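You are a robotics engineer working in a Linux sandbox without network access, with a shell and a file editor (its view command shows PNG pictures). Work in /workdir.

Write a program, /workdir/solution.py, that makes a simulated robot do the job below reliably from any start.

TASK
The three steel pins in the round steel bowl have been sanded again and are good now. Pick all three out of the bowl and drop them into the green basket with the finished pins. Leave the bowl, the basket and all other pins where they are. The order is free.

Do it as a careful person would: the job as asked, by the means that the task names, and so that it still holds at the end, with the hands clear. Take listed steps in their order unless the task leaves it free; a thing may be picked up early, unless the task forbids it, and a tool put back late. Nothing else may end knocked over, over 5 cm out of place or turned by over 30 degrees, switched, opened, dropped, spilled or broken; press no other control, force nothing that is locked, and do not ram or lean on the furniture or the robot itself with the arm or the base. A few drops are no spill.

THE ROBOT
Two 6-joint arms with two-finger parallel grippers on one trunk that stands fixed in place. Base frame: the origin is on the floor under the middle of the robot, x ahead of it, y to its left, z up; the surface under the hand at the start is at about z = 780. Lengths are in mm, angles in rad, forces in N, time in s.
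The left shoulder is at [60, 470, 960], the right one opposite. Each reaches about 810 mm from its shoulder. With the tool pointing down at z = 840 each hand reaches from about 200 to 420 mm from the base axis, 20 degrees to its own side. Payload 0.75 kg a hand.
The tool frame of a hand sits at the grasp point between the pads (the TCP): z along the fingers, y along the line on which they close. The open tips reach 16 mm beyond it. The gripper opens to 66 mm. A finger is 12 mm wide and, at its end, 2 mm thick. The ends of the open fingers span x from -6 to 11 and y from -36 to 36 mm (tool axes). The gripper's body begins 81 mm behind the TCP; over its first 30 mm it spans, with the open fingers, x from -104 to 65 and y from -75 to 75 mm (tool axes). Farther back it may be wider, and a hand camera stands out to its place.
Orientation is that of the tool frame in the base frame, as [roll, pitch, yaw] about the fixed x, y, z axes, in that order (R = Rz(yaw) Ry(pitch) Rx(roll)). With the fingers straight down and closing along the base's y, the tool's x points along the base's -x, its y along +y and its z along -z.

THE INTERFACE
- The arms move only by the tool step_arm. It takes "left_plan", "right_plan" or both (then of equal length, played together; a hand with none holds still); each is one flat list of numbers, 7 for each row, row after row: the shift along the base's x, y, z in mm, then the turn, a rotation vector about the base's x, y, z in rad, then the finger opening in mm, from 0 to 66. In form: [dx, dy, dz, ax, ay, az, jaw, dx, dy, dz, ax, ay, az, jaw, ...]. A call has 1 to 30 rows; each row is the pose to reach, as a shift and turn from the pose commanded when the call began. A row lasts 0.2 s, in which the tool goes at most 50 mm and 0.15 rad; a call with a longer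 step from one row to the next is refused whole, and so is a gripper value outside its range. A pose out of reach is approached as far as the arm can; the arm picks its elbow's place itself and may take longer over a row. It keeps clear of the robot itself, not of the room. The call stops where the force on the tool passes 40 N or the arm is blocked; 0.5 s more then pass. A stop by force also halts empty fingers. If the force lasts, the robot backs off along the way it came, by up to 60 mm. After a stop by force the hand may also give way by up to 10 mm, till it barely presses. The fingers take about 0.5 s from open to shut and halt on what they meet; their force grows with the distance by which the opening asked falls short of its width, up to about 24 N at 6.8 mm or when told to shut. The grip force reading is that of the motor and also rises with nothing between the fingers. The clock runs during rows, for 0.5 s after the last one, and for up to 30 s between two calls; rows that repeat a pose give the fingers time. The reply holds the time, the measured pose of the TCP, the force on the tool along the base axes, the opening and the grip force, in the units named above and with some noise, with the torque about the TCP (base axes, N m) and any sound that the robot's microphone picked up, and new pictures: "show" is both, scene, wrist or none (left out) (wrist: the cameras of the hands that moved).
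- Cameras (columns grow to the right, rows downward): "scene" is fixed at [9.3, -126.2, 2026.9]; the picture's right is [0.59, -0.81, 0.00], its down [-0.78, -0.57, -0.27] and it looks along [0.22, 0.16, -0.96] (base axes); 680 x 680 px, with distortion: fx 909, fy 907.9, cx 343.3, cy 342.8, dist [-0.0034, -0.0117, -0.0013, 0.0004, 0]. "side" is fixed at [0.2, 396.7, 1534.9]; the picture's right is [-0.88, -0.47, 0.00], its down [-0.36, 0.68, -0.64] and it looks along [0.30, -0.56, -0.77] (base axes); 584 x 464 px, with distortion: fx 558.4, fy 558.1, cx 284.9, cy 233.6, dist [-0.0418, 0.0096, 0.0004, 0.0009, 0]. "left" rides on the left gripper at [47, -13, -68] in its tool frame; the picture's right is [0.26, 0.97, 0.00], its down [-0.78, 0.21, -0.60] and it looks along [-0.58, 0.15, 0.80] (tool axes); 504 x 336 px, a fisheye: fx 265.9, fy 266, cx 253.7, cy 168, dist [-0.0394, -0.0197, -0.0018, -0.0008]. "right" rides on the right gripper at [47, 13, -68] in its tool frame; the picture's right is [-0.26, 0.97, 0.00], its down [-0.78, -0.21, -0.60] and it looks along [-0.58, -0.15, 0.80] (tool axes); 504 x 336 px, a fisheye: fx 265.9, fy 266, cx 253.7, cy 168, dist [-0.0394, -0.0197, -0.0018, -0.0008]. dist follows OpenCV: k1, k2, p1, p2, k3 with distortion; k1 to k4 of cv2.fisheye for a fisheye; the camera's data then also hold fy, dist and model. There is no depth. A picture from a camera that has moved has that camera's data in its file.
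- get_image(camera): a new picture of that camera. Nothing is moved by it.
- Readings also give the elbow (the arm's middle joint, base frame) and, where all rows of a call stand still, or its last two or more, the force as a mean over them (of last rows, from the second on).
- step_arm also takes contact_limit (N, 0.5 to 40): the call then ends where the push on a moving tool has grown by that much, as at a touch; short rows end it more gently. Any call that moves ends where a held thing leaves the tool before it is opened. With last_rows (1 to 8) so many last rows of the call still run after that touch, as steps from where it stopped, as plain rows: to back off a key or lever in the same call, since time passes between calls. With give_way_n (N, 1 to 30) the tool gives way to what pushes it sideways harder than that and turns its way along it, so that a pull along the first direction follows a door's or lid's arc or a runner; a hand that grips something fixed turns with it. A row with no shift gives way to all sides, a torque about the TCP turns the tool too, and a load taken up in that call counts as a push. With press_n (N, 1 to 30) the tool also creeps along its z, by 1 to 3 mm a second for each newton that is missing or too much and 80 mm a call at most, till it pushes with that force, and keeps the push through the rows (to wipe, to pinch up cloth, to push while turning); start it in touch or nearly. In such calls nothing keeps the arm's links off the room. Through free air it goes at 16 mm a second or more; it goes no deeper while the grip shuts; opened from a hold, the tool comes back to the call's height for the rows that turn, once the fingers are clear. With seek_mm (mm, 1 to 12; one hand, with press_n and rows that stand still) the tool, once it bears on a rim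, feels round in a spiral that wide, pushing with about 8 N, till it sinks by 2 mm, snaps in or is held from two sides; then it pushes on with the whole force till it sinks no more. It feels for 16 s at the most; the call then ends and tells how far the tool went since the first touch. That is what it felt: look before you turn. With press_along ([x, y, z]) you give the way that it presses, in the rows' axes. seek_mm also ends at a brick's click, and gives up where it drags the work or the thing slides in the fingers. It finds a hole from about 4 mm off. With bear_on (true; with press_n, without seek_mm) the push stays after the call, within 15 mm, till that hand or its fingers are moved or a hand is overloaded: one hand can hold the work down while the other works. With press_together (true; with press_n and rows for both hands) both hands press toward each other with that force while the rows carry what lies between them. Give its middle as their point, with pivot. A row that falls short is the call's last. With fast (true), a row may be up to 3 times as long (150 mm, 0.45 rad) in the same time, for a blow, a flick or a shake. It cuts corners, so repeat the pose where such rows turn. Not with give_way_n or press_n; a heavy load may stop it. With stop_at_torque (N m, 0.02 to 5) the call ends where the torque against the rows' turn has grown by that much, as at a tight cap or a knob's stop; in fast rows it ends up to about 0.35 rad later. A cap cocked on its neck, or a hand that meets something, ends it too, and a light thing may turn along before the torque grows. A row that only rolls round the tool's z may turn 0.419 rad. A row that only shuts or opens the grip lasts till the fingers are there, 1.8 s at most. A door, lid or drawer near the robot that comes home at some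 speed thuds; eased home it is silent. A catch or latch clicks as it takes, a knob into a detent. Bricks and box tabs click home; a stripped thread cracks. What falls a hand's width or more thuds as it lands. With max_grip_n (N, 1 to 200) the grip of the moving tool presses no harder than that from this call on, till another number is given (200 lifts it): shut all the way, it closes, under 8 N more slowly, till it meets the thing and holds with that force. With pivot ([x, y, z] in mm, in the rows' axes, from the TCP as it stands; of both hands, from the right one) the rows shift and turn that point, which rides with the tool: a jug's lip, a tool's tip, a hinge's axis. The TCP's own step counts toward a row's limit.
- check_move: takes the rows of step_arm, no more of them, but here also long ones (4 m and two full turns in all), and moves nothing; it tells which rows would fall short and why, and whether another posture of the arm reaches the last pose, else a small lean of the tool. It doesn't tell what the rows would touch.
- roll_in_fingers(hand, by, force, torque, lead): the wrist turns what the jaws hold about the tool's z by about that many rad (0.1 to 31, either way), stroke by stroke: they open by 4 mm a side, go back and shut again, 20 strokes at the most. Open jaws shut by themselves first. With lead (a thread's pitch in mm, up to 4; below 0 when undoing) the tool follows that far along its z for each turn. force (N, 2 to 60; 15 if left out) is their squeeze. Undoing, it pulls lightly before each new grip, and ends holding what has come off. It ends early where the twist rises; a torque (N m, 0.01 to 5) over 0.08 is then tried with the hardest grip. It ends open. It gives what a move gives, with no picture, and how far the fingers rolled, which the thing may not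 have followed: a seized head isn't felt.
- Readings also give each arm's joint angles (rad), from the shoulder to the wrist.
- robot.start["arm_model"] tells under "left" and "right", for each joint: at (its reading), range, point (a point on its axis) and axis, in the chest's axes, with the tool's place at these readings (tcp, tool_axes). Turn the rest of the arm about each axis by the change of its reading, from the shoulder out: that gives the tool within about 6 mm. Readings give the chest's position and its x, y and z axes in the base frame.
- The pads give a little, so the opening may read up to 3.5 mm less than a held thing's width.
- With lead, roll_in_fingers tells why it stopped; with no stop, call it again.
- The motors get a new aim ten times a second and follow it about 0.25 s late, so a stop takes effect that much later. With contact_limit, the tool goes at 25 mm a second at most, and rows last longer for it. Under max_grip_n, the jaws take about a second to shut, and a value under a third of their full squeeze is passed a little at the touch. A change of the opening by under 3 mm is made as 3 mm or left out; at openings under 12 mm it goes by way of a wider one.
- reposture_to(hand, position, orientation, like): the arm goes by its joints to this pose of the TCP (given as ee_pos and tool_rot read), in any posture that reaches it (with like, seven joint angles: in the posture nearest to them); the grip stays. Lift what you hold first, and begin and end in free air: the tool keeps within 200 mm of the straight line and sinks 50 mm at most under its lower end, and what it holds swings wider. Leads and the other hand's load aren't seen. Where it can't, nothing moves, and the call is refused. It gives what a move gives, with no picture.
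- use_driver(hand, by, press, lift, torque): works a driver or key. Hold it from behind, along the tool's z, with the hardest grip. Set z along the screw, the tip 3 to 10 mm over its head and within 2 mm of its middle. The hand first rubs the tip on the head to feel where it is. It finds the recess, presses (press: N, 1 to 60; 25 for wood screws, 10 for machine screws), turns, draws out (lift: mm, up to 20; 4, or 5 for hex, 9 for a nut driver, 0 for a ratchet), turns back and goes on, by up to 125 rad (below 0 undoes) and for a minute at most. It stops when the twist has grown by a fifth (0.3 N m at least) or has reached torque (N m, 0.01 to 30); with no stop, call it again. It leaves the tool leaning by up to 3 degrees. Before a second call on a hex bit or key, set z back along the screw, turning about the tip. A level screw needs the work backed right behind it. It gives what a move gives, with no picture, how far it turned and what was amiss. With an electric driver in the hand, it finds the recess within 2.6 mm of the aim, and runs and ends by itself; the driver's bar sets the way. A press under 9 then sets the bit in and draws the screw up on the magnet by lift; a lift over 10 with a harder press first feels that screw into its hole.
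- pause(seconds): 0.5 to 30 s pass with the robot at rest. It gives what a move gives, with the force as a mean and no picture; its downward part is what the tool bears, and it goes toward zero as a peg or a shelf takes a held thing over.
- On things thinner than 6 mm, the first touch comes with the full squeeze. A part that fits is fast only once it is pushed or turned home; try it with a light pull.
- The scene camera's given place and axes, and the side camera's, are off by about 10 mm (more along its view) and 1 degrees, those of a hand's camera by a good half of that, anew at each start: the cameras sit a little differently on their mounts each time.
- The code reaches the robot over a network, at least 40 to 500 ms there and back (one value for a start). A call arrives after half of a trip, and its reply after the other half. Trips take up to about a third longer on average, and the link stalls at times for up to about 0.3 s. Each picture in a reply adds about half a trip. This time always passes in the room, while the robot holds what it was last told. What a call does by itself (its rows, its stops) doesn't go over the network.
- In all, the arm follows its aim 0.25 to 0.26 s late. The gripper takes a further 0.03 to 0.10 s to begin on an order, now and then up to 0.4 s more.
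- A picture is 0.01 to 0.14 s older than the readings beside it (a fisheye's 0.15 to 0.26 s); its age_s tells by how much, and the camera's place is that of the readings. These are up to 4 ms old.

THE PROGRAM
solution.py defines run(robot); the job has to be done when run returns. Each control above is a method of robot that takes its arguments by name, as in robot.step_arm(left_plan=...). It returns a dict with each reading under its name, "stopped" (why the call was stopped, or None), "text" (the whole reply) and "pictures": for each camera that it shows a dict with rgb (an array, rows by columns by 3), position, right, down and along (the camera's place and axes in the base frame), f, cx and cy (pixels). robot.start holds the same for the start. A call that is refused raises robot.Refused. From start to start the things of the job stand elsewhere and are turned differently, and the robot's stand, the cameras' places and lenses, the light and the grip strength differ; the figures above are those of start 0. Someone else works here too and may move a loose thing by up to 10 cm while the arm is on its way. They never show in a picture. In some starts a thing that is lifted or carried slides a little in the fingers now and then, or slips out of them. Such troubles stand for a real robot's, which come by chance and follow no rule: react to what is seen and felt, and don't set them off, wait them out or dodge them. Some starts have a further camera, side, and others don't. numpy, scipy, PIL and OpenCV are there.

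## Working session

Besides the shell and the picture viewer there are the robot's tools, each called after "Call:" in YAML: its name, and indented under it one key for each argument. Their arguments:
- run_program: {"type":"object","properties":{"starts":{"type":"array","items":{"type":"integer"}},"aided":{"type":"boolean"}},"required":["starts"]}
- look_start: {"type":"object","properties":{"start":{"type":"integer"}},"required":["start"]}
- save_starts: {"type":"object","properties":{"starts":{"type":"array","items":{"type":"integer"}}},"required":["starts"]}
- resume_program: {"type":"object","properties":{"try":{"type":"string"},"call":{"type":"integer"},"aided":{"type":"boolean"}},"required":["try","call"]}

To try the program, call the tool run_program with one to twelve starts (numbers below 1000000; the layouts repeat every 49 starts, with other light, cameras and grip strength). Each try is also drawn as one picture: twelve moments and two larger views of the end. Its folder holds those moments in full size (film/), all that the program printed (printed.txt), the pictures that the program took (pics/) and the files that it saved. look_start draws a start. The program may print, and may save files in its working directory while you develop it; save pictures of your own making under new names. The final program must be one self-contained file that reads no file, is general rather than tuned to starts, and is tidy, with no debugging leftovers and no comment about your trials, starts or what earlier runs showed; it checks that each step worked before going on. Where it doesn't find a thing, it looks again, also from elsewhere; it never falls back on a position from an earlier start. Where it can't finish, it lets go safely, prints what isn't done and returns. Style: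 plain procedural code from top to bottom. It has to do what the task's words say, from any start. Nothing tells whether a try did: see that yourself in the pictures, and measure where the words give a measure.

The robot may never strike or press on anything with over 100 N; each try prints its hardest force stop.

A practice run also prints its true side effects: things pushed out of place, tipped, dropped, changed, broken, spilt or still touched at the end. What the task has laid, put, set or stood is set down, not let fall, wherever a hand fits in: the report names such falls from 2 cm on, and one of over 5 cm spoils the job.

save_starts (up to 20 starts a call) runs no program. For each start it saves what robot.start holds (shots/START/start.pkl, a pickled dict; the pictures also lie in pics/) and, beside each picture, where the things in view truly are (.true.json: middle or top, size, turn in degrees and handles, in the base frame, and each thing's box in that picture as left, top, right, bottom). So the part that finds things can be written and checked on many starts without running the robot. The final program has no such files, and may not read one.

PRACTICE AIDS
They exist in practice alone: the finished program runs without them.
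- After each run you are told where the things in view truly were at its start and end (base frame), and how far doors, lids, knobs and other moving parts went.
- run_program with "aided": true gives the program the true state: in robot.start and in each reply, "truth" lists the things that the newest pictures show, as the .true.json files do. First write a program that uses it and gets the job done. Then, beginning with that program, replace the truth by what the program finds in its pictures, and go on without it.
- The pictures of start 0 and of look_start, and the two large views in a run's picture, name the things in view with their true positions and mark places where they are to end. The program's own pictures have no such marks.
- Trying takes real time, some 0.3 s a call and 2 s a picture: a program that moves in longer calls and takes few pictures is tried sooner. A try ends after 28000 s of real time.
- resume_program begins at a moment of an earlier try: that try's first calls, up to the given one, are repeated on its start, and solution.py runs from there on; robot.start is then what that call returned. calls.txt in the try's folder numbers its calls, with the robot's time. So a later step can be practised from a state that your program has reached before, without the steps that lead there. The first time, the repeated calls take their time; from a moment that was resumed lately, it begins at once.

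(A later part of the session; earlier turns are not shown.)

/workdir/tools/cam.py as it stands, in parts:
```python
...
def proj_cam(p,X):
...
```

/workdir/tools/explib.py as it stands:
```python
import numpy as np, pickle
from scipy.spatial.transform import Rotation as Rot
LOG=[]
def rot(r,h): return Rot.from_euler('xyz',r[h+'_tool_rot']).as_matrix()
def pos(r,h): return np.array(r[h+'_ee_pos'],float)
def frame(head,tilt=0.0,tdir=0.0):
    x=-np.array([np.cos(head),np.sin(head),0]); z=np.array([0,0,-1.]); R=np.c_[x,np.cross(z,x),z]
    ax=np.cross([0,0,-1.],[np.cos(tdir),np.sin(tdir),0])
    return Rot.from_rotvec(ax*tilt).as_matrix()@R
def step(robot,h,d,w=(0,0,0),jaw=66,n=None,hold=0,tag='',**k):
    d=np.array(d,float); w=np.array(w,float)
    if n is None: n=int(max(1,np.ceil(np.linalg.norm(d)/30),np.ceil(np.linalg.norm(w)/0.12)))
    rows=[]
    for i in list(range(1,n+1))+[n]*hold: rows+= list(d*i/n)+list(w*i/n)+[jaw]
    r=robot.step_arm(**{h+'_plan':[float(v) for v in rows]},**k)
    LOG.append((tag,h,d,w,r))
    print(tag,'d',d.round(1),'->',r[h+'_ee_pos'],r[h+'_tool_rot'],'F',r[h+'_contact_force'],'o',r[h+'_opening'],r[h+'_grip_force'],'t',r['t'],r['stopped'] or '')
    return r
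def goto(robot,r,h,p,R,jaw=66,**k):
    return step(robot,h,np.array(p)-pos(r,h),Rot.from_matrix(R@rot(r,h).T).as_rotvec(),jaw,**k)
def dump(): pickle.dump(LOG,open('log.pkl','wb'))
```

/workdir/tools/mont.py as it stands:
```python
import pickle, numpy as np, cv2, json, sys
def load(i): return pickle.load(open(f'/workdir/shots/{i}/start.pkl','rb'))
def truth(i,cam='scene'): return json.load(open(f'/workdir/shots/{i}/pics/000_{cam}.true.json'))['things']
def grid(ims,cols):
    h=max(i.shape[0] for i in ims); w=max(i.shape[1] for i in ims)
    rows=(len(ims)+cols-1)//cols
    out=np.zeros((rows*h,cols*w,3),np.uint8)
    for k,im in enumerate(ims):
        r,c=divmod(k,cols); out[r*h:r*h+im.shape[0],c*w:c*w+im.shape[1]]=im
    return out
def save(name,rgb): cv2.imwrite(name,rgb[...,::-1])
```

View /workdir/view/a.png

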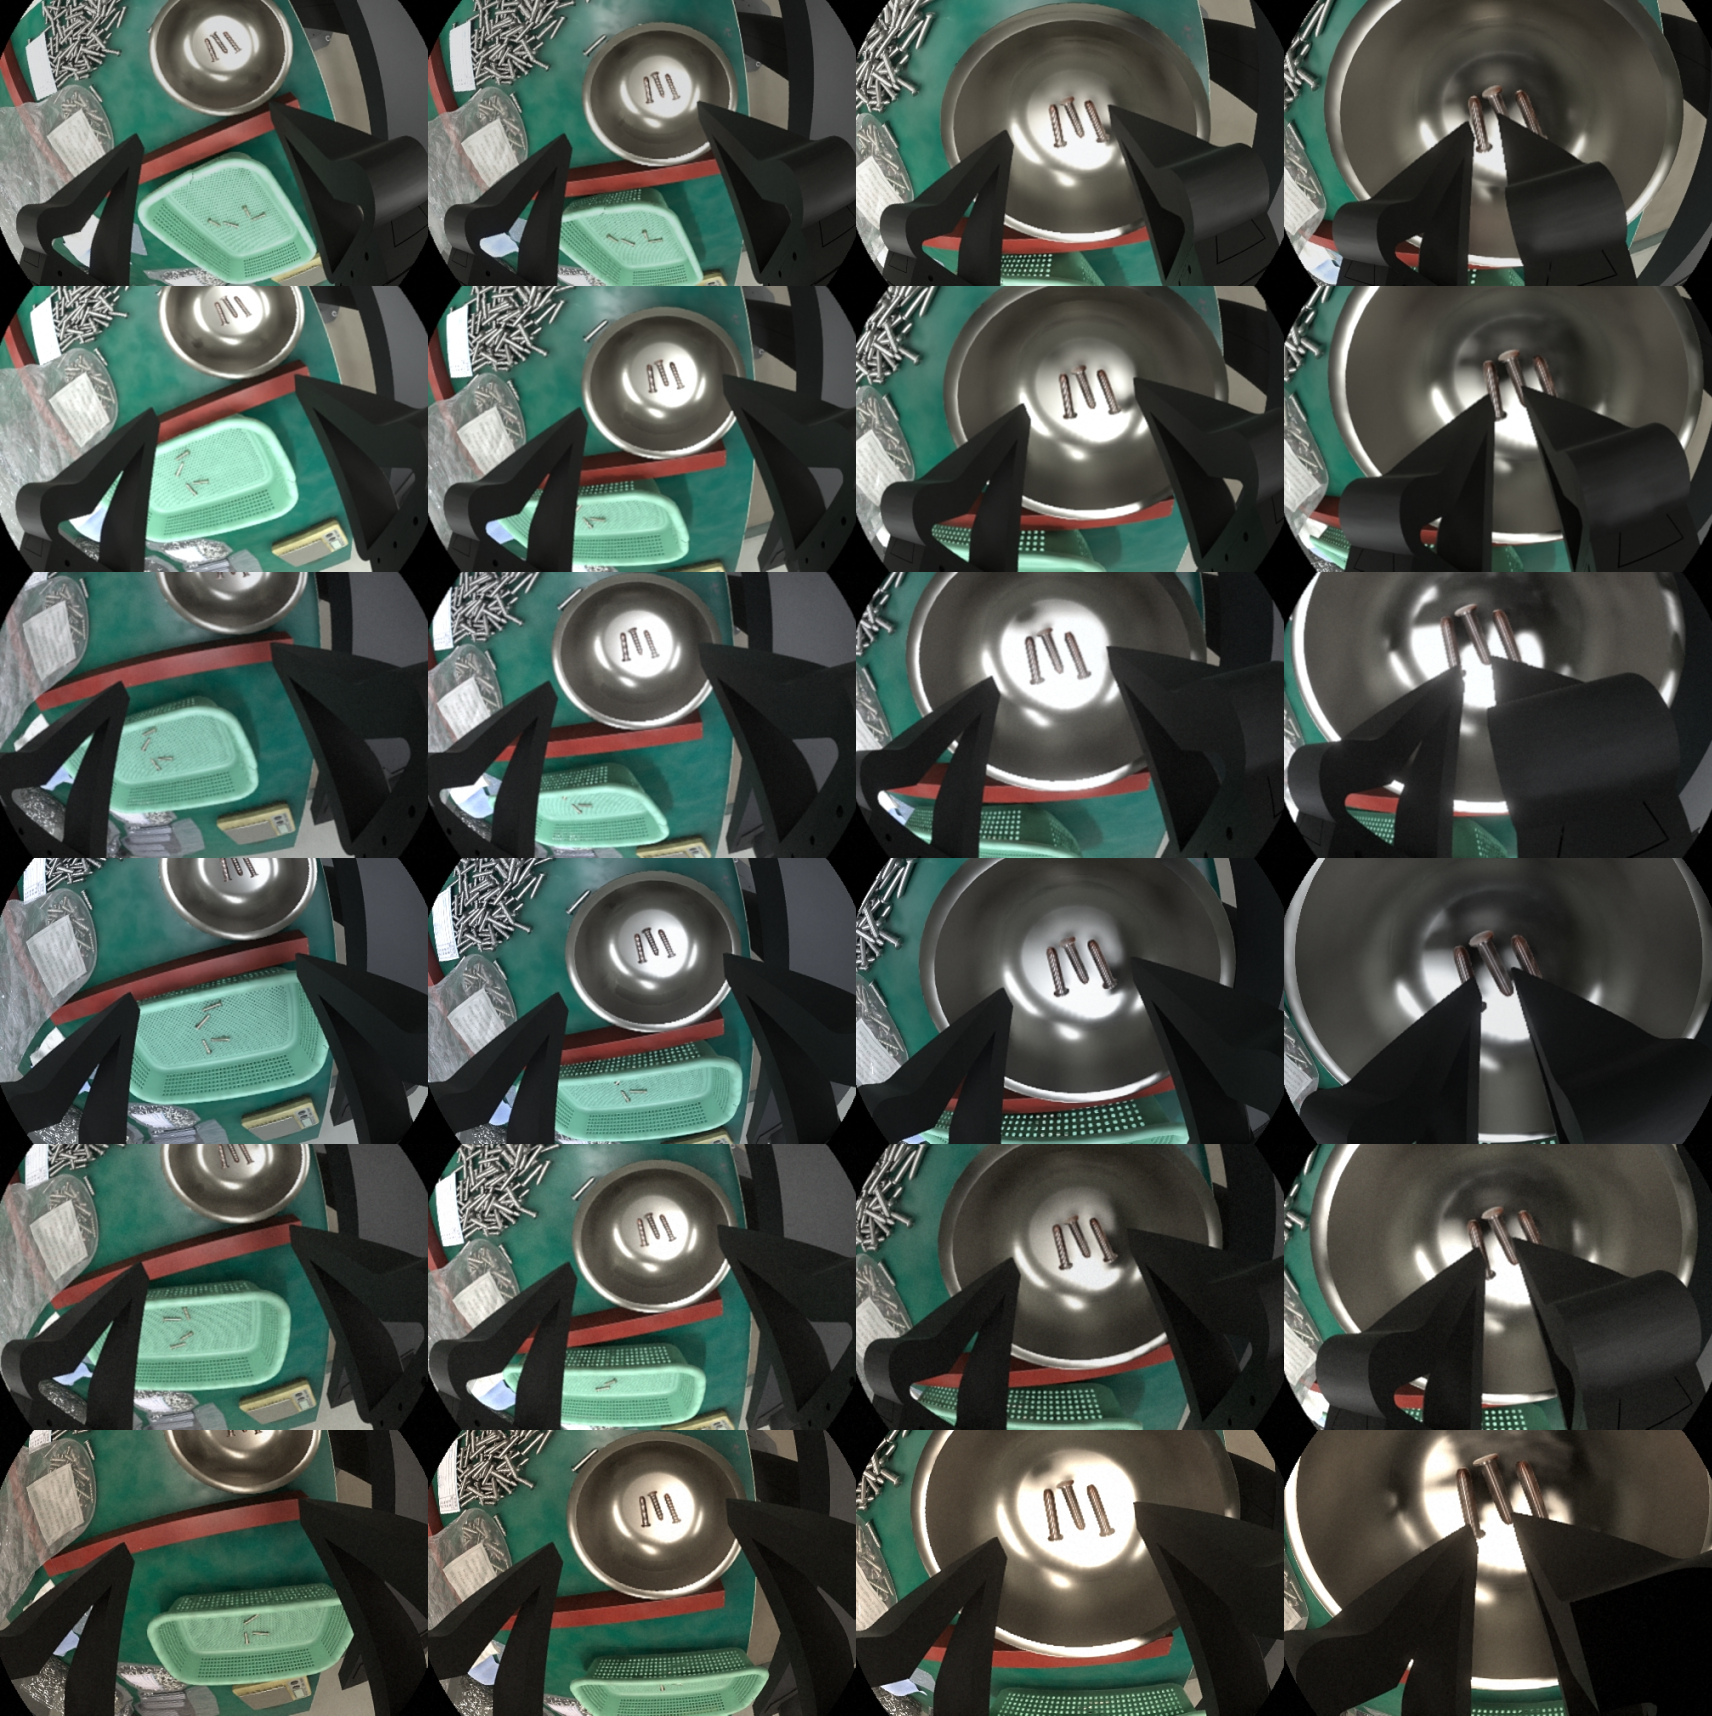

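```bash
cd /workdir; cat > tools/fing.py <<'E'
import sys; sys.path.insert(0,'/workdir/tools')
from mont import *; from cam import *
from scipy.optimize import least_squares
from scipy.ndimage import map_coordinates
def nominal(h):
    s=1 if h=='right' else -1
    al=np.array([-0.577,-0.153*s,0.8023]); al/=np.linalg.norm(al); ri=np.array([-0.256*s,0.967,0]); ri-=al*(ri@al); ri/=np.linalg.norm(ri)
    return np.array([47.6,12.8*s,-68.3]),np.c_[ri,np.cross(al,ri),al]
def outline(M,op):
    P=[];Q=[]
    for side in (-1,1):
        for a,b,n in ((0,1,14),(1,2,5),(2,3,14)):
            t=np.linspace(0.15,0.85,n)[:,None] if n==5 else np.linspace(0.04,0.96,n)[:,None]
            for L,tt in ((P,t),(Q,t+0.01)):
                X=M[a]+(M[b]-M[a])*tt; L.append(X*[1,side,1]+[0,side*op/2,0])
    sg=np.repeat([-1,1],33)
    return np.vstack(P),np.vstack(Q),sg
def pr(p,h,x,P):
    c,A=nominal(h); return proj_cam(p,(P-c-x[:3])@(Rot.from_rotvec(x[3:6]).as_matrix()@A))
def normals(p,h,x,P,Q,sg):
    u=pr(p,h,x,P); d=pr(p,h,x,Q)-u; d/=np.linalg.norm(d,axis=1)[:,None]
    return u,np.c_[-d[:,1],d[:,0]]*sg[:,None]
def light(p): return np.log(cv2.GaussianBlur(p['rgb'].max(2).astype(np.float32),(0,0),0.8)+12)
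def samp(I,u): return map_coordinates(I,[u[...,1],u[...,0]],order=1,mode='nearest')
def coarse(views,h,M):
    g=np.stack(np.meshgrid(np.arange(-15,15.1,1),np.arange(-15,15.1,1),np.arange(-14,14.1,2)),-1).reshape(-1,3); S=0
    c,A=nominal(h)
    for p,op in views:
        P,Q,sg=outline(M,op); _,n=normals(p,h,np.zeros(6),P,Q,sg); I=light(p)
        u=proj_cam(p,(P[None]-c-g[:,None])@A)
        S=S+np.clip(samp(I,u+3*n)-samp(I,u-3*n),-0.3,0.6).mean(1)
    return np.r_[g[S.argmax()],0,0,0],S.max()/len(views)
def edges(p,h,x,M,op,w):
    P,Q,sg=outline(M,op); u,n=normals(p,h,x,P,Q,sg); s=np.arange(-w,w+.01,0.25)
    G=cv2.GaussianBlur(p['rgb'].max(2).astype(np.float32),(0,0),0.8)
    f=lambda o: samp(G,u[:,None]+(s+o)[None,:,None]*n[:,None])
    d=f(1)-f(-1); score=d/(f(-2.5)+12)
    k=(d*(f(-3)<np.percentile(f(-3)[:,0],80)+15)).argmax(1); ok=(k>0)&(k<len(s)-1)&(d[np.arange(len(k)),k]>12)
    return u+s[k][:,None]*n,n,ok
if __name__=='__main__':
    sets=[]
    for s in (1,2,3,4,6,7):
        L=pickle.load(open(f'runs/003_start{s}/log.pkl','rb'))
        sets.append(('right',[(r['pictures']['right'],r['right_opening']) for tag,h,d,w,r in L if tag[0] in 'j' or tag in('z960','z900')]))
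    L=pickle.load(open('runs/002_start0/log.pkl','rb'))
    sets.append(('right',[(r['pictures']['right'],r['right_opening']) for tag,h,d,w,r in L if tag in('above','880','840')]))
    for i in range(20):
        s=load(i); sets.append(('left',[(s['pictures']['left'],66.)]))
        if i>7: sets.append(('right',[(s['pictures']['right'],66.)]))
    # initial model from picks
    p=sets[6][1][0][0]
    picks={(66,-1):[(59.6,211.6),(169.6,136.2),(178.8,155.4),(161.1,285.4)],(66,1):[(469.6,124),(339.6,95.4),(341,117.6),(399.6,246.8)],
           (40,-1):[(77,211),(199.4,128),(207.8,147),(196,286)],(40,1):[(450,137),(305.6,101.7),(308.5,125),(376,286)]}
    def res(v):
        M=v[:12].reshape(4,3); x=v[12:]; out=[]
        for (op,side),pk in picks.items():
            X=M*[1,side,1]+[0,side*op/2,0]; u=pr(p,'right',x,X); pk=np.array(pk)
            out+=list((u[1:3]-pk[1:3]).ravel())
            for a,b in((0,1),(3,2)):
                l=pr(p,'right',x,X[b]+(X[a]-X[b])*np.linspace(0,1.5,300)[:,None]); k=np.linalg.norm(l-pk[a],axis=1).argmin(); k=min(k,298); t=l[k+1]-l[k]; t/=np.linalg.norm(t); out.append((pk[a]-l[k])@[-t[1],t[0]])
        return np.r_[out,x[:3]/5,x[3:]/0.01,(M[1:3,2]-16)*3,(M[1,0]+M[2,0])*3,M[2,1]*3,M[3,1]*3,M[0,2]+15,M[3,2]+25]
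    v=least_squares(res,np.r_[[10,15,-15,6,0.5,16,-6,0,16,-10,0,-25],np.zeros(6)]).x; M=v[:12].reshape(4,3); print(M.round(2),v[12:].round(3),np.abs(res(v)).max())
    X=[]
    for h,views in sets:
        x,sc=coarse(views,h,M); X.append(x)
    X=np.array(X)
    for w in (5,4,3,2.5):
        E=[[edges(p,h,x,M,op,w) for p,op in views] for (h,views),x in zip(sets,X)]
        def res(v):
            M=v[:12].reshape(4,3); X=v[12:].reshape(-1,6); out=[]
            for (h,views),x,e in zip(sets,X,E):
                for (p,op),(q,n,ok) in zip(views,e):
                    out.append((((pr(p,h,x,outline(M,op)[0])-q)*n).sum(1))[ok])
                out.append(x[:3]/10); out.append(x[3:]/0.015)
            return np.r_[np.concatenate(out),(M[1:3,2]-16)*10,(M[1,0]+M[2,0])*10,M[3,1]-M[2,1],(M[0,2]+15)*10,(M[3,2]+25)*10]
        o=least_squares(res,np.r_[M.ravel(),X.ravel()],loss='cauchy',f_scale=0.5,max_nfev=12,x_scale='jac'); M=o.x[:12].reshape(4,3); X=o.x[12:].reshape(-1,6)
        print(w,np.median(np.abs(o.fun)),M.round(2).tolist())
    print(np.c_[X[:7,:3],np.degrees(X[:7,3:])].round(2)); print(X[:,:3].mean(0),X[:,:3].std(0),np.abs(X[:,:3]).max(0),np.degrees(X[:,3:]).mean(0),np.degrees(X[:,3:]).std(0))
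    pickle.dump((M,X),open('tools/fing.pkl','wb'))
    ims=[]
    for (h,views),x in list(zip(sets,X))[:12]:
        p,op=views[len(views)//2]; im=cv2.resize((255*(p['rgb']/255.)**0.6).astype(np.uint8),None,fx=1.1,fy=1.1)
        for u in pr(p,h,x,outline(M,op)[0]): cv2.circle(im,tuple(int(round(a)) for a in u*1.1),1,(255,0,0),-1)
        ims.append(im[60:])
    save('view/a.png',grid(ims,3))
E
time python3 tools/fing.py
```

```text
[[ 12.06  11.27 -14.96]
 [  4.62   0.04  16.  ]
 [ -4.61  -0.43  15.88]
 [-14.22   1.94 -23.8 ]] [-3.298e+00 -5.068e+00 -3.224e+00 -3.100e-02 -3.000e-03 -1.600e-02] 6.05081609385384
5 0.3068013692255261 [[11.89, 11.79, -15.08], [4.8, 0.21, 16.25], [-4.74, -0.39, 14.8], [-14.78, 2.15, -14.94]]
4 0.22589794452969136 [[11.67, 12.61, -15.09], [4.86, 0.24, 16.36], [-4.9, -0.24, 15.17], [-14.71, 2.44, -12.65]]
3 0.1924778938328781 [[11.09, 14.79, -14.92], [4.95, 0.37, 16.65], [-4.95, -0.08, 15.51], [-14.58, 2.61, -11.12]]
2.5 0.20770755332160207 [[11.03, 15.09, -15.0], [4.93, 0.38, 16.69], [-4.92, -0.09, 15.46], [-14.57, 2.63, -10.93]]
[[  5.42   8.11  -6.96  -0.33   0.28   0.04]
 [  0.59  -3.3   -4.43   0.09   0.1   -0.04]
 [-10.51   6.11  -0.68  -0.14  -0.26  -0.56]
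 [ -4.08  -0.68  11.19  -0.71   0.02  -0.3 ]
 [ -4.61  -0.97  -0.76  -0.3   -0.02   0.28]
 [-13.98  -1.8   11.54  -0.21  -0.23   0.09]
 [ -3.59  -1.67  -4.34  -0.39   0.19  -0.  ]]
[-4.31896548  0.83433052  0.49166515] [5.6194224  3.70862092 9.04288743] [16.03912206  8.11024593 40.30481832] [-0.17446514  0.17443531  0.07729388] [0.63543291 0.68116944 0.69875548]
real	2m19.813s
user	2m26.241s
sys	0m0.761s
```

View /workdir/view/a.png

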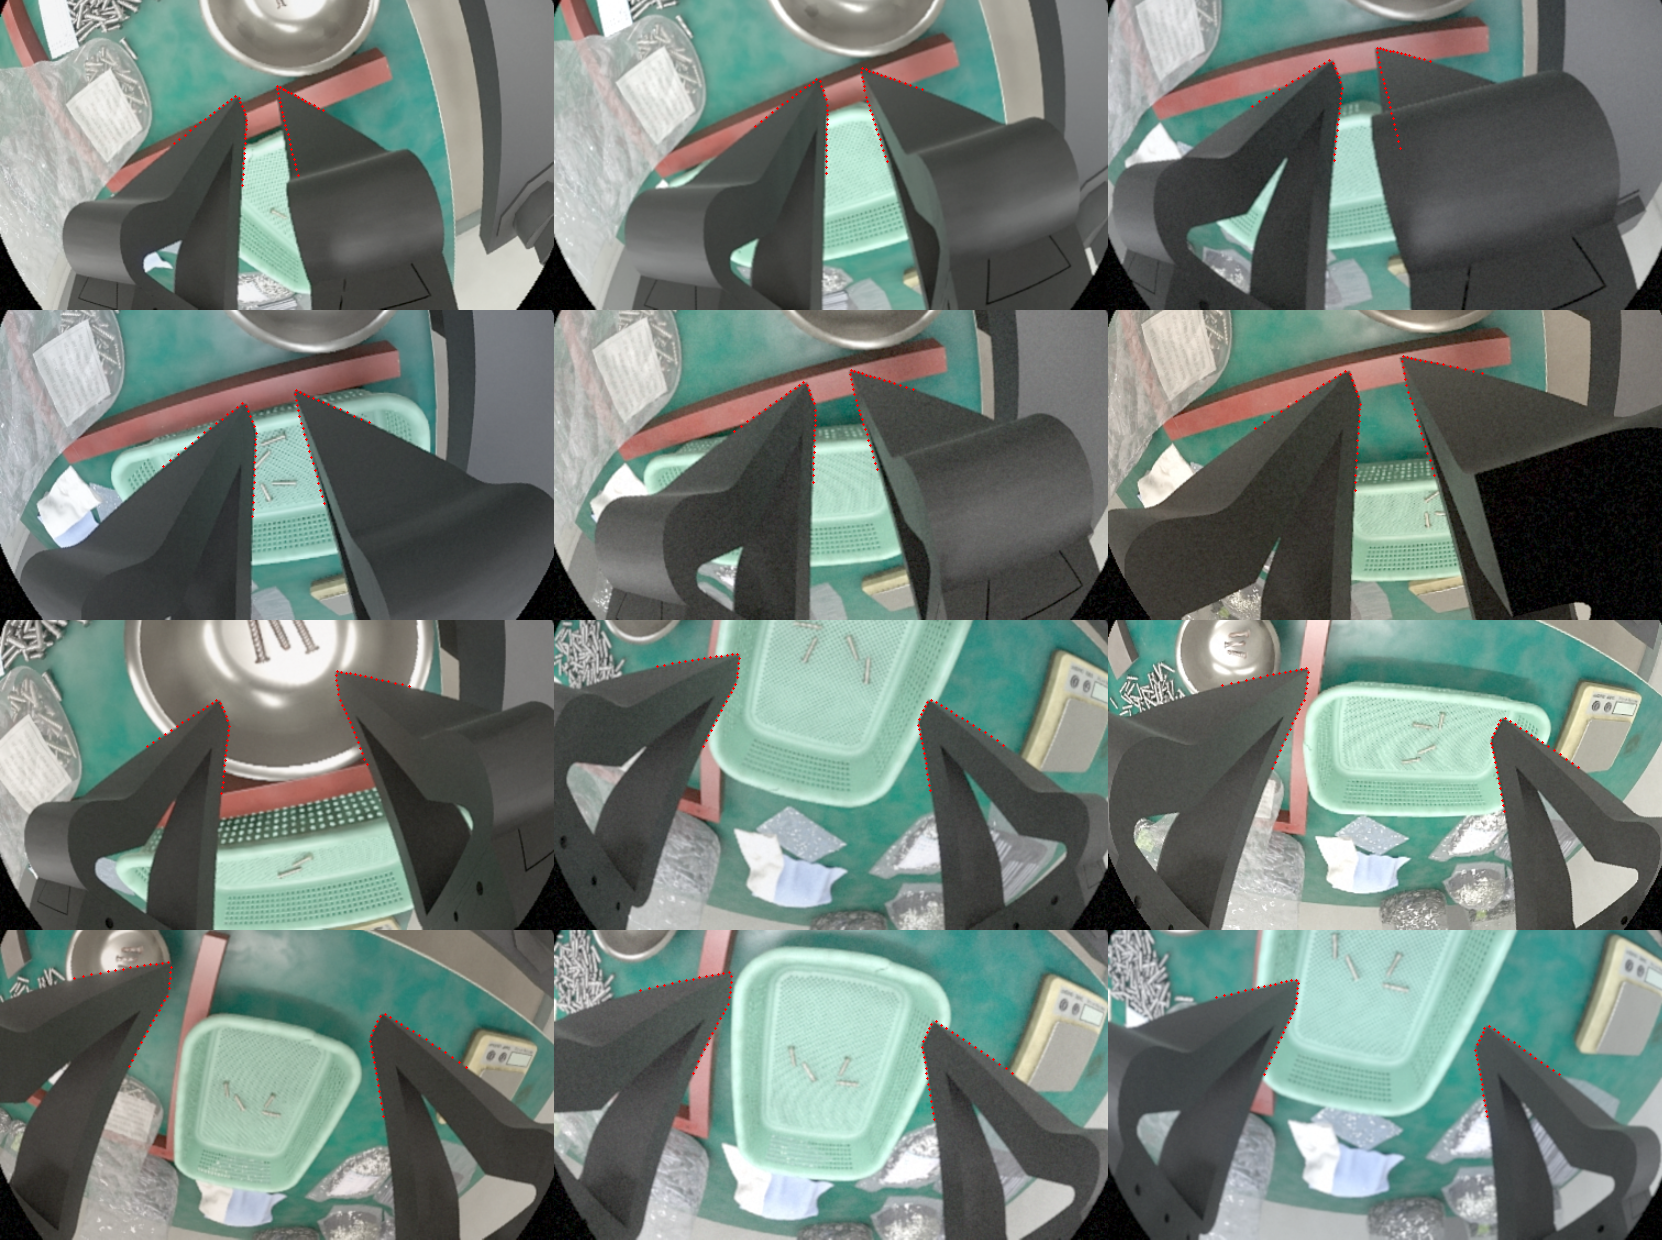

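```bash
cd /workdir; cat > tools/rim.py <<'E'
import sys; sys.path.insert(0,'/workdir/tools')
from fing import *
M,X=pickle.load(open('tools/fing.pkl','rb'))
def campose(r,x,dl):
    c,A=nominal('right'); R=Rot.from_rotvec(dl).as_matrix()@Rot.from_euler('xyz',r['right_tool_rot']).as_matrix()
    return np.array(r['right_ee_pos'])+R@(c+x[:3]+[3.5,0,0]), R@Rot.from_rotvec(x[3:]).as_matrix()@A
def P(r,x,dl,W):
    c,A=campose(r,x,dl); return proj_cam(r['pictures']['right'],(W-c)@A)
ang=np.linspace(0,2*np.pi,120,endpoint=False)
def circ(c,rad): return np.c_[c[0]+rad*np.cos(ang),c[1]+rad*np.sin(ang),np.full(len(ang),c[2])]
def sat(p):
    f=cv2.GaussianBlur(p['rgb'].astype(np.float32),(0,0),0.8); return np.abs(f[...,1]-f[...,0])/(f[...,1]+f[...,0]+20)
def rim_edges(r,x,dl,c,rad,w):
    S=sat(r['pictures']['right']); s=np.arange(-w,w+.01,0.25)
    U=np.stack([P(r,x,dl,circ(c,rad+o)) for o in s],1); n=U[:,-1]-U[:,0]; n/=np.linalg.norm(n,axis=1)[:,None]
    d=samp(S,U+1.5*n[:,None])-samp(S,U-1.5*n[:,None]); k=d.argmax(1); i=np.arange(len(k)); q=U[i,k]
    ok=(k>0)&(k<len(s)-1)&(d[i,k]>0.1)&(q[:,0]>3)&(q[:,0]<500)&(q[:,1]>3)&(q[:,1]<332)&(samp(r['pictures']['right']['rgb'].max(2).astype(float),q-3*n)>45)
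    return q,n,ok
if __name__=='__main__':
  ims=[]
  for j,s in enumerate((1,2,3,4,6,7)):
    L=pickle.load(open(f'runs/003_start{s}/log.pkl','rb')); x=X[j]
    c0=np.mean([o['centre'] for o in L[0][4]['truth'] if o['name']=='rejected pin'],0); c0[2]=836
    V=[(tag,r) for tag,h,d,w,r in L if tag in('j66','z960','z900','z860','z835','z820','up')]
    cs=[]
    for tag,r in V:
        g=np.stack(np.meshgrid(np.arange(-30,31,2.),np.arange(-30,31,2.),np.arange(-14,15,2.)),-1).reshape(-1,3)+c0
        S=sat(r['pictures']['right']); a=P(r,x,np.zeros(3),g[:,None]+circ([0,0,0],80)[::3]); b=P(r,x,np.zeros(3),g[:,None]+circ([0,0,0],75)[::3])
        cs.append(g[np.clip(samp(S,a)-samp(S,b),-0.1,0.2).mean(1).argmax()])
    E=[]
    for (tag,r),c in zip(V,cs):
        v=np.r_[c,0,0,0]
        for w in (7,4,3):
            q,n,ok=rim_edges(r,x,v[3:],v[:3],77.5,w)
            v=least_squares(lambda v:np.r_[((P(r,x,v[3:],circ(v[:3],77.5))-q)*n).sum(1)[ok],v[3:]/0.05],v,loss='cauchy',f_scale=0.7,x_scale='jac').x
        E.append((q,n,ok))
    def res(v,split=False):
        o=[((P(r,x,v[3:6],circ(v[:3],v[6])+np.c_[v[7]*np.cos(ang)+v[8]*np.sin(ang),-v[7]*np.sin(ang)+v[8]*np.cos(ang),0*ang])-q)*n).sum(1)[ok] for (tag,r),(q,n,ok) in zip(V,E)]
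        return o if split else np.r_[np.concatenate(o),v[3:6]/0.1]
    v=least_squares(res,np.r_[c0,0,0,0,77.5,0,0],loss='cauchy',f_scale=1.0,x_scale='jac').x
    print(s,'c-true',(v[:3]-c0).round(1),'delta deg',np.degrees(v[3:6]).round(1),'rad',v[6:].round(1),[ '%.1f'%np.median(np.abs(o)) for o in res(v,True)])
    for (tag,r),(q,n,ok) in zip(V,E):
        u=least_squares(lambda u:((P(r,x,v[3:6],circ(v[:3]+u,v[6])+np.c_[v[7]*np.cos(ang)+v[8]*np.sin(ang),-v[7]*np.sin(ang)+v[8]*np.cos(ang),0*ang])-q)*n).sum(1)[ok],np.zeros(3),loss='cauchy').x
        print('  ',tag,u.round(1),end='')
        if tag in('z960','z860','z835'):
            im=r['pictures']['right']['rgb'].copy()
            for a in P(r,x,v[3:6],circ(v[:3],v[6])): cv2.circle(im,tuple(int(round(b)) for b in a),1,(255,0,0),-1)
            for a in q[ok]: cv2.circle(im,tuple(int(round(b)) for b in a),1,(255,255,0),-1)
            ims.append(im)
    print()
  save('view/a.png',grid(ims[:9],3))
E
time python3 tools/rim.py
```

```text
1 c-true [-4.3  8.4 -1.1] delta deg [-3.6 -0.6 -0.8] rad [81.1 -0.4  0.4] ['10.5', '17.7', '0.2', '0.6', '0.6', '8.3', '0.3']
   j66 [11.7 10.4 10.7]   z960 [-11.3 -12.8 -16.3]   z900 [ 0.1 -0.   0. ]   z860 [ 1.7 -0.9  0.7]   z835 [-1.8 -0.3  1.6]   z820 [ -5.1  -9.7 -13.4]   up [-0.2  0.  -0.1]
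2 c-true [ 1.1  3.3 -4.8] delta deg [-2.7 -2.2 -5. ] rad [83.  -0.3  0.4] ['0.6', '0.4', '0.4', '1.0', '1.7', '3.3', '0.6']
   j66 [0.2 0.  1.6]   z960 [ 0.   0.2 -1.1]   z900 [-0.  -0.  -0.4]   z860 [1.  0.4 1.4]   z835 [ 2.9  1.6 -0.2]   z820 [-40.4 -43.5  -4.4]   up [-1.7 -1.   1. ]
3 c-true [ 2.3 -4.3 -0.2] delta deg [ 1.1 -1.   0.9] rad [79.2  0.1 -0. ] ['0.3', '0.4', '0.4', '0.4', '0.3', '0.6', '0.5']
   j66 [ 0.4 -1.3  3. ]   z960 [ 0.2 -0.2  0.2]   z900 [-0.2  0.  -0.3]   z860 [ 0.1 -0.1  0.3]   z835 [ 0.2  0.  -0.2]   z820 [ 2.9  0.9 -1.4]   up [ 0.   0.5 -0.1]
4 c-true [ 0.8 -2.4  2. ] delta deg [-1.8 -1.6 -2.8] rad [78.7 -0.2  0.5] ['0.5', '0.3', '0.5', '4.6', '0.8', 'nan', '5.2']
   j66 [ 1.2 -1.5  3.8]   z960 [-0.2  0.3  0.1]   z900 [ 0.1 -0.3 -0.7]   z860 [ 3.3 -2.2  1. ]   z835 [-1.5 -0.5  0. ]   z820 [0. 0. 0.]   up [4.8 0.2 1.5]
6 c-true [-0.6  3.  -1.4] delta deg [-1.2 -0.1 -2. ] rad [79.4  0.3  0.7] ['0.7', '0.3', '0.3', '0.3', '2.1', '0.6', '0.3']
   j66 [-0.3 -2.   1.9]   z960 [-0.3 -0.   0.8]   z900 [ 0.3 -0.1 -0.2]   z860 [ 0.3  0.2 -0.4]   z835 [ 4.5  1.4 -1.5]   z820 [-1.7 -0.6  0.7]   up [-0.2  0.1  0.1]
7 c-true [ 3.8 -8.7 -1.9] delta deg [-2.9 -4.4 -1.3] rad [78.9  0.4  0.4] ['0.1', '0.3', '0.4', '1.4', '2.9', '1.8', '0.6']
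   j66 [ 0.4 -0.7  2.1]   z960 [0.  0.2 0.3]   z900 [-0.1 -0.4 -0.4]   z860 [ 0.7 -2.9  1.8]   z835 [-9.5 -0.8  0.3]   z820 [-8.9 -4.9  2.7]   up [-2.4 -0.6  2.1]
numpy/_core/fromnumeric.py:3860: RuntimeWarning: Mean of empty slice.
  return _methods._mean(a, axis=axis, dtype=dtype,
numpy/_core/_methods.py:144: RuntimeWarning: invalid value encountered in scalar divide
  ret = ret.dtype.type(ret / rcount)

real	0m9.907s
user	0m9.652s
sys	0m0.277s
```

View /workdir/view/a.png

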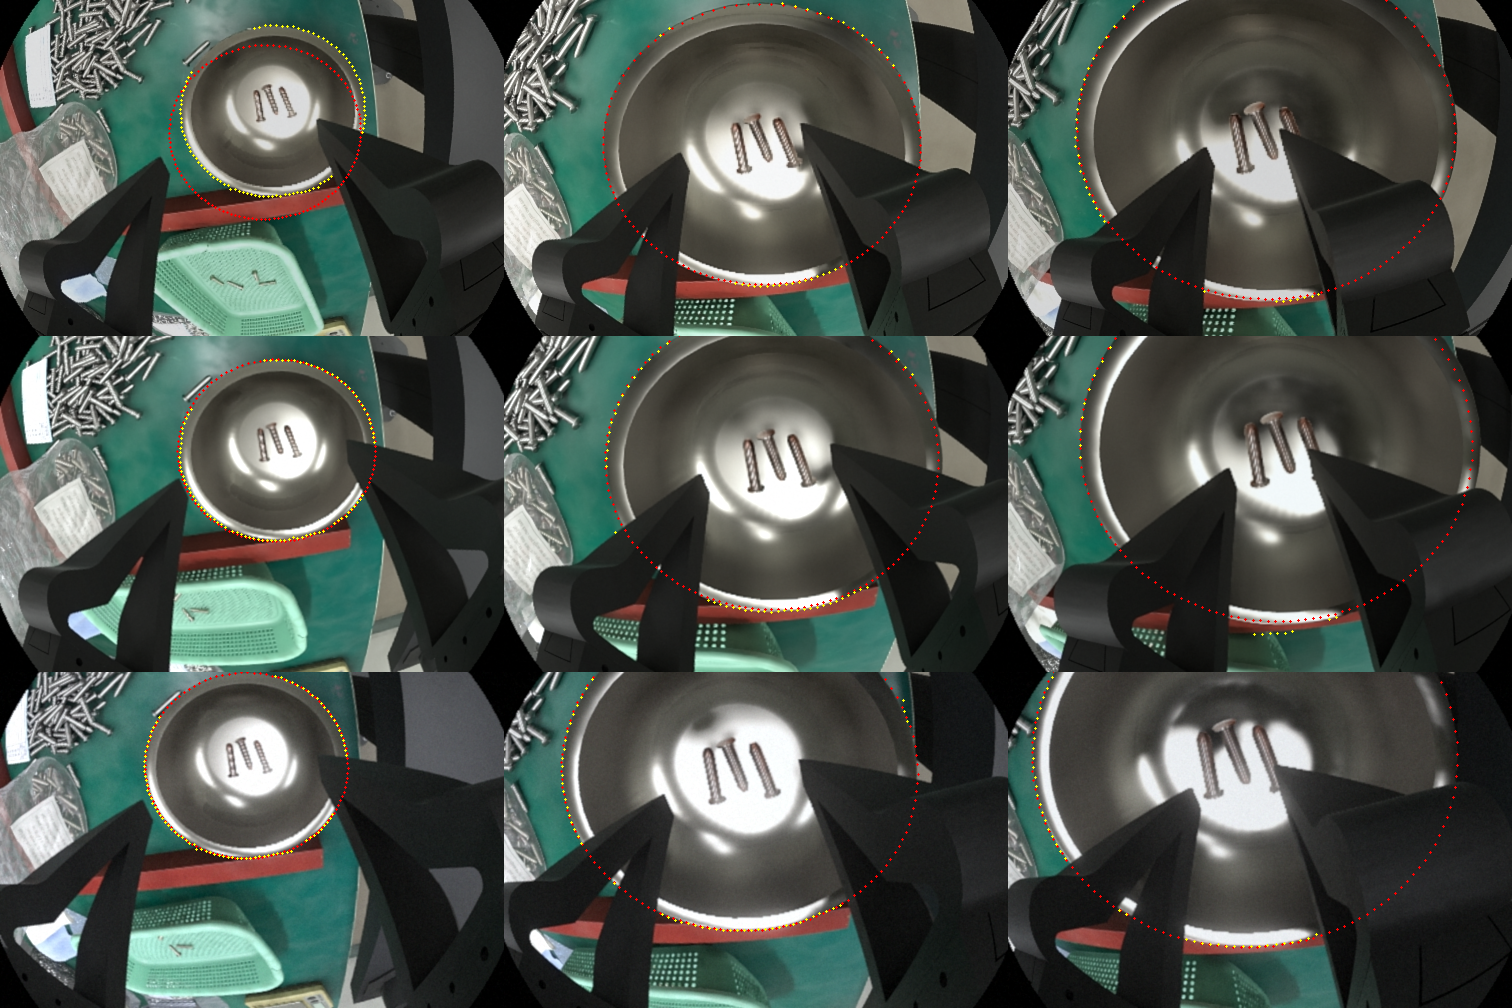

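```bash
cd /workdir; sed -i "s/^    print(tag,'d'/    if 0: print(tag,'d'/" tools/explib.py; cat > tools/e3.py <<'E'
def run(robot):
    r=robot.start
    LOG.append(('start','',0,0,r))
    pins=[o for o in r['truth'] if o['name']=='rejected pin']
    c=np.mean([o['centre'] for o in pins],0)
    r=goto(robot,r,'left',[250,400,1060],frame(0),tag='left away')
    R=frame(np.pi/2)
    for z,dx,dy in ((980,0,-30),(950,0,-45),(900,0,-25),(860,0,-10),(830,0,0),(900,0,-25)):
        r=goto(robot,r,'right',[c[0]+dx,c[1]+dy,z],R,tag='z%d'%z,jaw=50,show='wrist')
        for k in range(3):
            q=robot.get_image(camera='right'); LOG.append(('img','',0,0,q))
        for k in range(3):
            q=robot.pause(seconds=0.5); LOG.append(('pause','',0,0,q))
    LOG.append(('check','',0,0,robot.check_move(right_plan=[200,300,0,0,0,0,50])))
    dump()
E
cat tools/explib.py tools/e3.py > solution.py
```

```text
(no output)
```

Call:
run_program:
  starts: [1]
  aided: true

```text
start 1: the program ran to its end; ended at 36 s after 44 calls; force stops 0; side effects: none; picture: runs/004_start1/film.png
truly, at the start (base frame, mm): rejected pin middle [346.0, -52.0, 788.0], turned -82.0 degrees; green basket middle [479.0, 239.0, 817.0], turned 4.0 degrees; rejected pin middle [360.0, -57.0, 788.0], turned 95.0 degrees; rejected pin middle [374.0, -55.0, 788.0], turned -96.0 degrees; steel bowl middle [360.0, -55.0, 809.0], turned -90.0 degrees; rough pin middle [416.0, -125.0, 784.0], turned -156.0 degrees; rough pin middle [402.0, -191.0, 784.0], turned 62.0 degrees; rough pin middle [407.0, -207.0, 788.0], turned -153.0 degrees; rough pin middle [410.0, -219.0, 784.0], turned -146.0 degrees; rough pin middle [439.0, -209.0, 795.0], turned -165.0 degrees; rough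 pin middle [426.0, -204.0, 784.0], turned -32.0 degrees; rough pin middle [453.0, -184.0, 793.0], turned 30.0 degrees; rough pin middle [438.0, -186.0, 784.0], turned -9.0 degrees; rough pin middle [452.0, -162.0, 784.0], turned 36.0 degrees; rough pin middle [442.0, -218.0, 796.0], turned -170.0 degrees; rough pin middle [431.0, -220.0, 787.0], turned 20.0 degrees
truly, at the end (base frame, mm): rejected pin middle [346.0, -52.0, 788.0], turned -82.0 degrees; green basket middle [479.0, 239.0, 817.0], turned 4.0 degrees; rejected pin middle [360.0, -57.0, 788.0], turned 95.0 degrees; rejected pin middle [374.0, -55.0, 788.0], turned -96.0 degrees; steel bowl middle [360.0, -55.0, 809.0], turned -90.0 degrees; rough pin middle [416.0, -125.0, 784.0], turned -156.0 degrees; rough pin middle [402.0, -191.0, 784.0], turned 62.0 degrees; rough pin middle [452.0, -162.0, 784.0], turned 36.0 degrees; rough pin middle [438.0, -186.0, 784.0], turned -9.0 degrees; rough pin middle [453.0, -184.0, 793.0], turned 30.0 degrees; rough pin middle [407.0, -207.0, 788.0], turned -153.0 degrees; rough pin middle [465.0, -166.0, 784.0], turned -160.0 degrees; rough pin middle [493.0, -131.0, 784.0], turned -47.0 degrees; rough pin middle [426.0, -204.0, 784.0], turned -32.0 degrees; rough pin middle [444.0, -196.0, 784.0], turned 0.0 degrees; rough pin middle [493.0, -152.0, 797.0], turned 99.0 degrees
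truly, parts that move: on-off key slides from 0 (shut) to 2 (open) mm: -0 at the start, -0 to -0 on the way, -0 at the end; tare key slides from 0 (shut) to 2 (open) mm: -0 at the start, -0 to -0 on the way, -0 at the end
```

```bash
cd /workdir; python3 - <<'E'
import sys,glob; sys.path.insert(0,'tools')
from mont import *
L=pickle.load(open(sorted(glob.glob('runs/*_start1'))[-1]+'/log.pkl','rb'))
prev=None
for tag,h,d,w,r in L[2:]:
    s=''
    if 'right' in r.get('pictures',{}):
        p=r['pictures']['right']; g=cv2.cvtColor(p['rgb'],cv2.COLOR_RGB2GRAY).astype(np.float32)[:110,130:380]
        if prev is not None and tag=='img': s='shift %s'%np.round(cv2.phaseCorrelate(prev,g)[0],1)
        prev=g; s+=' age %.2f %s'%(p['age_s'],p['position'])
    print(tag,r.get('t'),r.get('right_ee_pos'),r.get('right_contact_force'),s)
print(L[3][4]['text']); print(L[-1][4])
E
```

```text
z980 6.1 [356.3, -89.1, 982.3] [-11.7, -13.7, -3.1]  age 0.21 [ 346.4 -136.1 1051.2]
img None None None shift [ 0.3 -1.3] age 0.21 [ 346.7 -136.1 1050.5]
img None None None shift [-0.1  0.2] age 0.21 [ 346.8 -136.1 1050.5]
img None None None shift [ 0. -0.] age 0.20 [ 346.8 -136.1 1050.5]
pause 7.9 [356.7, -88.7, 981.7] [-10.2, -12.6, -2.6] 
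pause 9.1 [356.9, -88.6, 981.8] [-9.4, -11.8, -2.2] 
pause 10.2 [357.1, -88.4, 981.9] [-9.4, -10.4, -2.0] 
z950 11.2 [361.2, -98.1, 939.4] [10.2, 14.6, 2.1]  age 0.19 [ 349.9 -144.4 1008.5]
img None None None shift [-0.3  2. ] age 0.18 [ 349.9 -144.6 1008. ]
img None None None shift [-0.2  0.2] age 0.22 [ 349.9 -144.7 1007.2]
img None None None shift [-0.3  0.4] age 0.21 [ 349.8 -144.8 1007. ]
pause 13.0 [360.7, -98.9, 937.9] [10.1, 13.5, 1.7] 
pause 14.1 [360.7, -99.0, 937.9] [9.2, 11.7, 1.4] 
pause 15.2 [360.6, -99.1, 937.9] [9.4, 11.8, 1.2] 
z900 16.3 [362.3, -79.8, 914.2] [2.5, 2.3, 6.9]  age 0.20 [ 349.6 -128.5  981.3]
img None None None shift [-3.6 -4.9] age 0.20 [ 349.7 -128.3  980.9]
img None None None shift [ 0.2 -0.6] age 0.21 [ 349.7 -128.2  980.9]
img None None None shift [-0.1  0.1] age 0.21 [ 349.7 -128.2  980.6]
pause 18.0 [362.4, -79.6, 912.9] [0.1, -1.4, 4.5] 
pause 19.2 [362.2, -79.6, 912.6] [-0.5, -0.7, 4.2] 
pause 20.3 [362.1, -79.8, 912.3] [0.0, -1.6, 5.2] 
z860 21.4 [357.8, -67.2, 854.5] [-10.7, -15.5, -0.4]  age 0.20 [ 346.3 -113.8  923.5]
img None None None shift [-1.6 -1.7] age 0.19 [ 346.1 -113.   923.1]
img None None None shift [-0.3 -1.7] age 0.20 [ 346.1 -112.9  923.2]
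img None None None shift [-0.  -0.3] age 0.20 [ 346.1 -112.9  923.2]
pause 23.2 [357.7, -65.9, 854.4] [-9.8, -14.2, 0.5] 
pause 24.3 [357.8, -65.6, 854.5] [-8.9, -13.7, 0.0] 
pause 25.4 [357.9, -65.4, 854.6] [-7.5, -12.4, 0.2] 
z830 26.3 [358.0, -55.8, 830.7] [-10.6, -15.6, 1.2]  age 0.19 [ 346.4 -102.2  899.3]
img None None None shift [  0.2 -16.6] age 0.22 [ 346.2 -101.6  898.6]
img None None None shift [-0. -3.] age 0.22 [ 346.2 -101.5  898.6]
img None None None shift [-0.1 -0.4] age 0.20 [ 346.2 -101.4  898.6]
pause 28.0 [358.2, -54.7, 830.0] [-9.3, -14.4, 3.1] 
pause 29.2 [358.3, -54.4, 830.0] [-8.7, -12.6, 2.7] 
pause 30.3 [358.7, -54.1, 830.1] [-7.5, -11.7, 2.6] 
z900 31.5 [363.3, -76.2, 883.0] [12.4, 17.4, -2.9]  age 0.19 [ 352.1 -122.5  952. ]
img None None None shift [5.3 0.3] age 0.21 [ 352.  -122.7  952.1]
img None None None shift [0.  0.6] age 0.20 [ 352.  -122.7  952.2]
img None None None shift [0.1 0.1] age 0.19 [ 351.9 -122.8  952.2]
pause 33.3 [363.3, -76.8, 883.4] [12.3, 15.7, -3.8] 
pause 34.4 [363.2, -77.0, 883.5] [9.6, 14.9, -4.4] 
pause 35.5 [363.1, -77.2, 883.7] [9.7, 13.7, -4.0] 
check None None None 
taken
{'stopped': None, 'text': 'right hand would fall short: row 1 (row 1: the arm is stretched; short by 265.0 mm and 0.0 rad; no clear posture reaches the last pose from here)', 'right hand would fall short': 'row 1 (row 1: the arm is stretched; short by 265.0 mm and 0.0 rad; no clear posture reaches the last pose from here)', 'truth': [{'name': 'rejected pin', 'centre': [346.0, -52.0, 788.0], 'size': [32.0, 11.0, 11.0], 'yaw': -82.0, 'tilt': 4, 'foot_top_z': [782.0, 795.0]}, {'name': 'green basket', 'centre': [479.0, 239.0, 817.0], 'size': [229.0, 355.0, 74.0], 'yaw': 4.0, 'tilt': 0, 'foot_top_z': [780.0, 854.0]}, {'name': 'rejected pin', 'centre':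 [360.0, -57.0, 788.0], 'size': [32.0, 11.0, 11.0], 'yaw': 95.0, 'tilt': 4, 'foot_top_z': [782.0, 795.0]}, {'name': 'rejected pin', 'centre': [374.0, -55.0, 788.0], 'size': [32.0, 11.0, 11.0], 'yaw': -96.0, 'tilt': 4, 'foot_top_z': [782.0, 795.0]}, {'name': 'steel bowl', 'centre': [360.0, -55.0, 809.0], 'size': [158.0, 154.0, 58.0], 'yaw': -90.0, 'tilt': 0, 'foot_top_z': [780.0, 838.0]}, {'name': 'rough pin', 'centre': [416.0, -125.0, 784.0], 'size': [32.0, 11.0, 11.0], 'yaw': -156.0, 'tilt': 4, 'foot_top_z': [778.0, 791.0]}, {'name': 'rough pin', 'centre': [402.0, -191.0, 784.0], 'size': [32.0, 11.0, 11.0], 'yaw': 62.0, 'tilt': 4, 'foot_top_z': [778.0, 791.0]}, {'name': 'rough pin', 'centre': [452.0, -162.0, 784.0], 'size': [32.0, 11.0, 11.0], 'yaw': 36.0, 'tilt': 4, 'foot_top_z': [778.0, 791.0]}, {'name': 'rough pin', 'centre': [438.0, -186.0, 784.0], 'size': [32.0, 11.0, 11.0], 'yaw': -9.0, 'tilt': 15, 'foot_top_z': [777.0, 792.0]}, {'name': 'rough pin', 'centre': [453.0, -184.0, 793.0], 'size': [32.0, 11.0, 11.0], 'yaw': 30.0, 'tilt': 39, 'foot_top_z': [784.0, 801.0]}, {'name': 'rough pin', 'centre': [407.0, -207.0, 788.0], 'size': [32.0, 11.0, 11.0], 'yaw': -153.0, 'tilt': 23, 'foot_top_z': [776.0, 799.0]}, {'name': 'rough pin', 'centre': [465.0, -166.0, 784.0], 'size': [32.0, 11.0, 11.0], 'yaw': -160.0, 'tilt': 15, 'foot_top_z': [777.0, 792.0]}, {'name': 'rough pin', 'centre': [493.0, -131.0, 784.0], 'size': [32.0, 11.0, 11.0], 'yaw': -47.0, 'tilt': 4, 'foot_top_z': [778.0, 791.0]}, {'name': 'rough pin', 'centre': [426.0, -204.0, 784.0], 'size': [32.0, 11.0, 11.0], 'yaw': -32.0, 'tilt': 5, 'foot_top_z': [778.0, 791.0]}, {'name': 'rough pin', 'centre': [444.0, -196.0, 784.0], 'size': [32.0, 11.0, 11.0], 'yaw': 0.0, 'tilt': 5, 'foot_top_z': [778.0, 791.0]}, {'name':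 'rough pin', 'centre': [493.0, -152.0, 797.0], 'size': [32.0, 11.0, 11.0], 'yaw': 99.0, 'tilt': 18, 'foot_top_z': [790.0, 805.0]}], 'pictures': {}}
```

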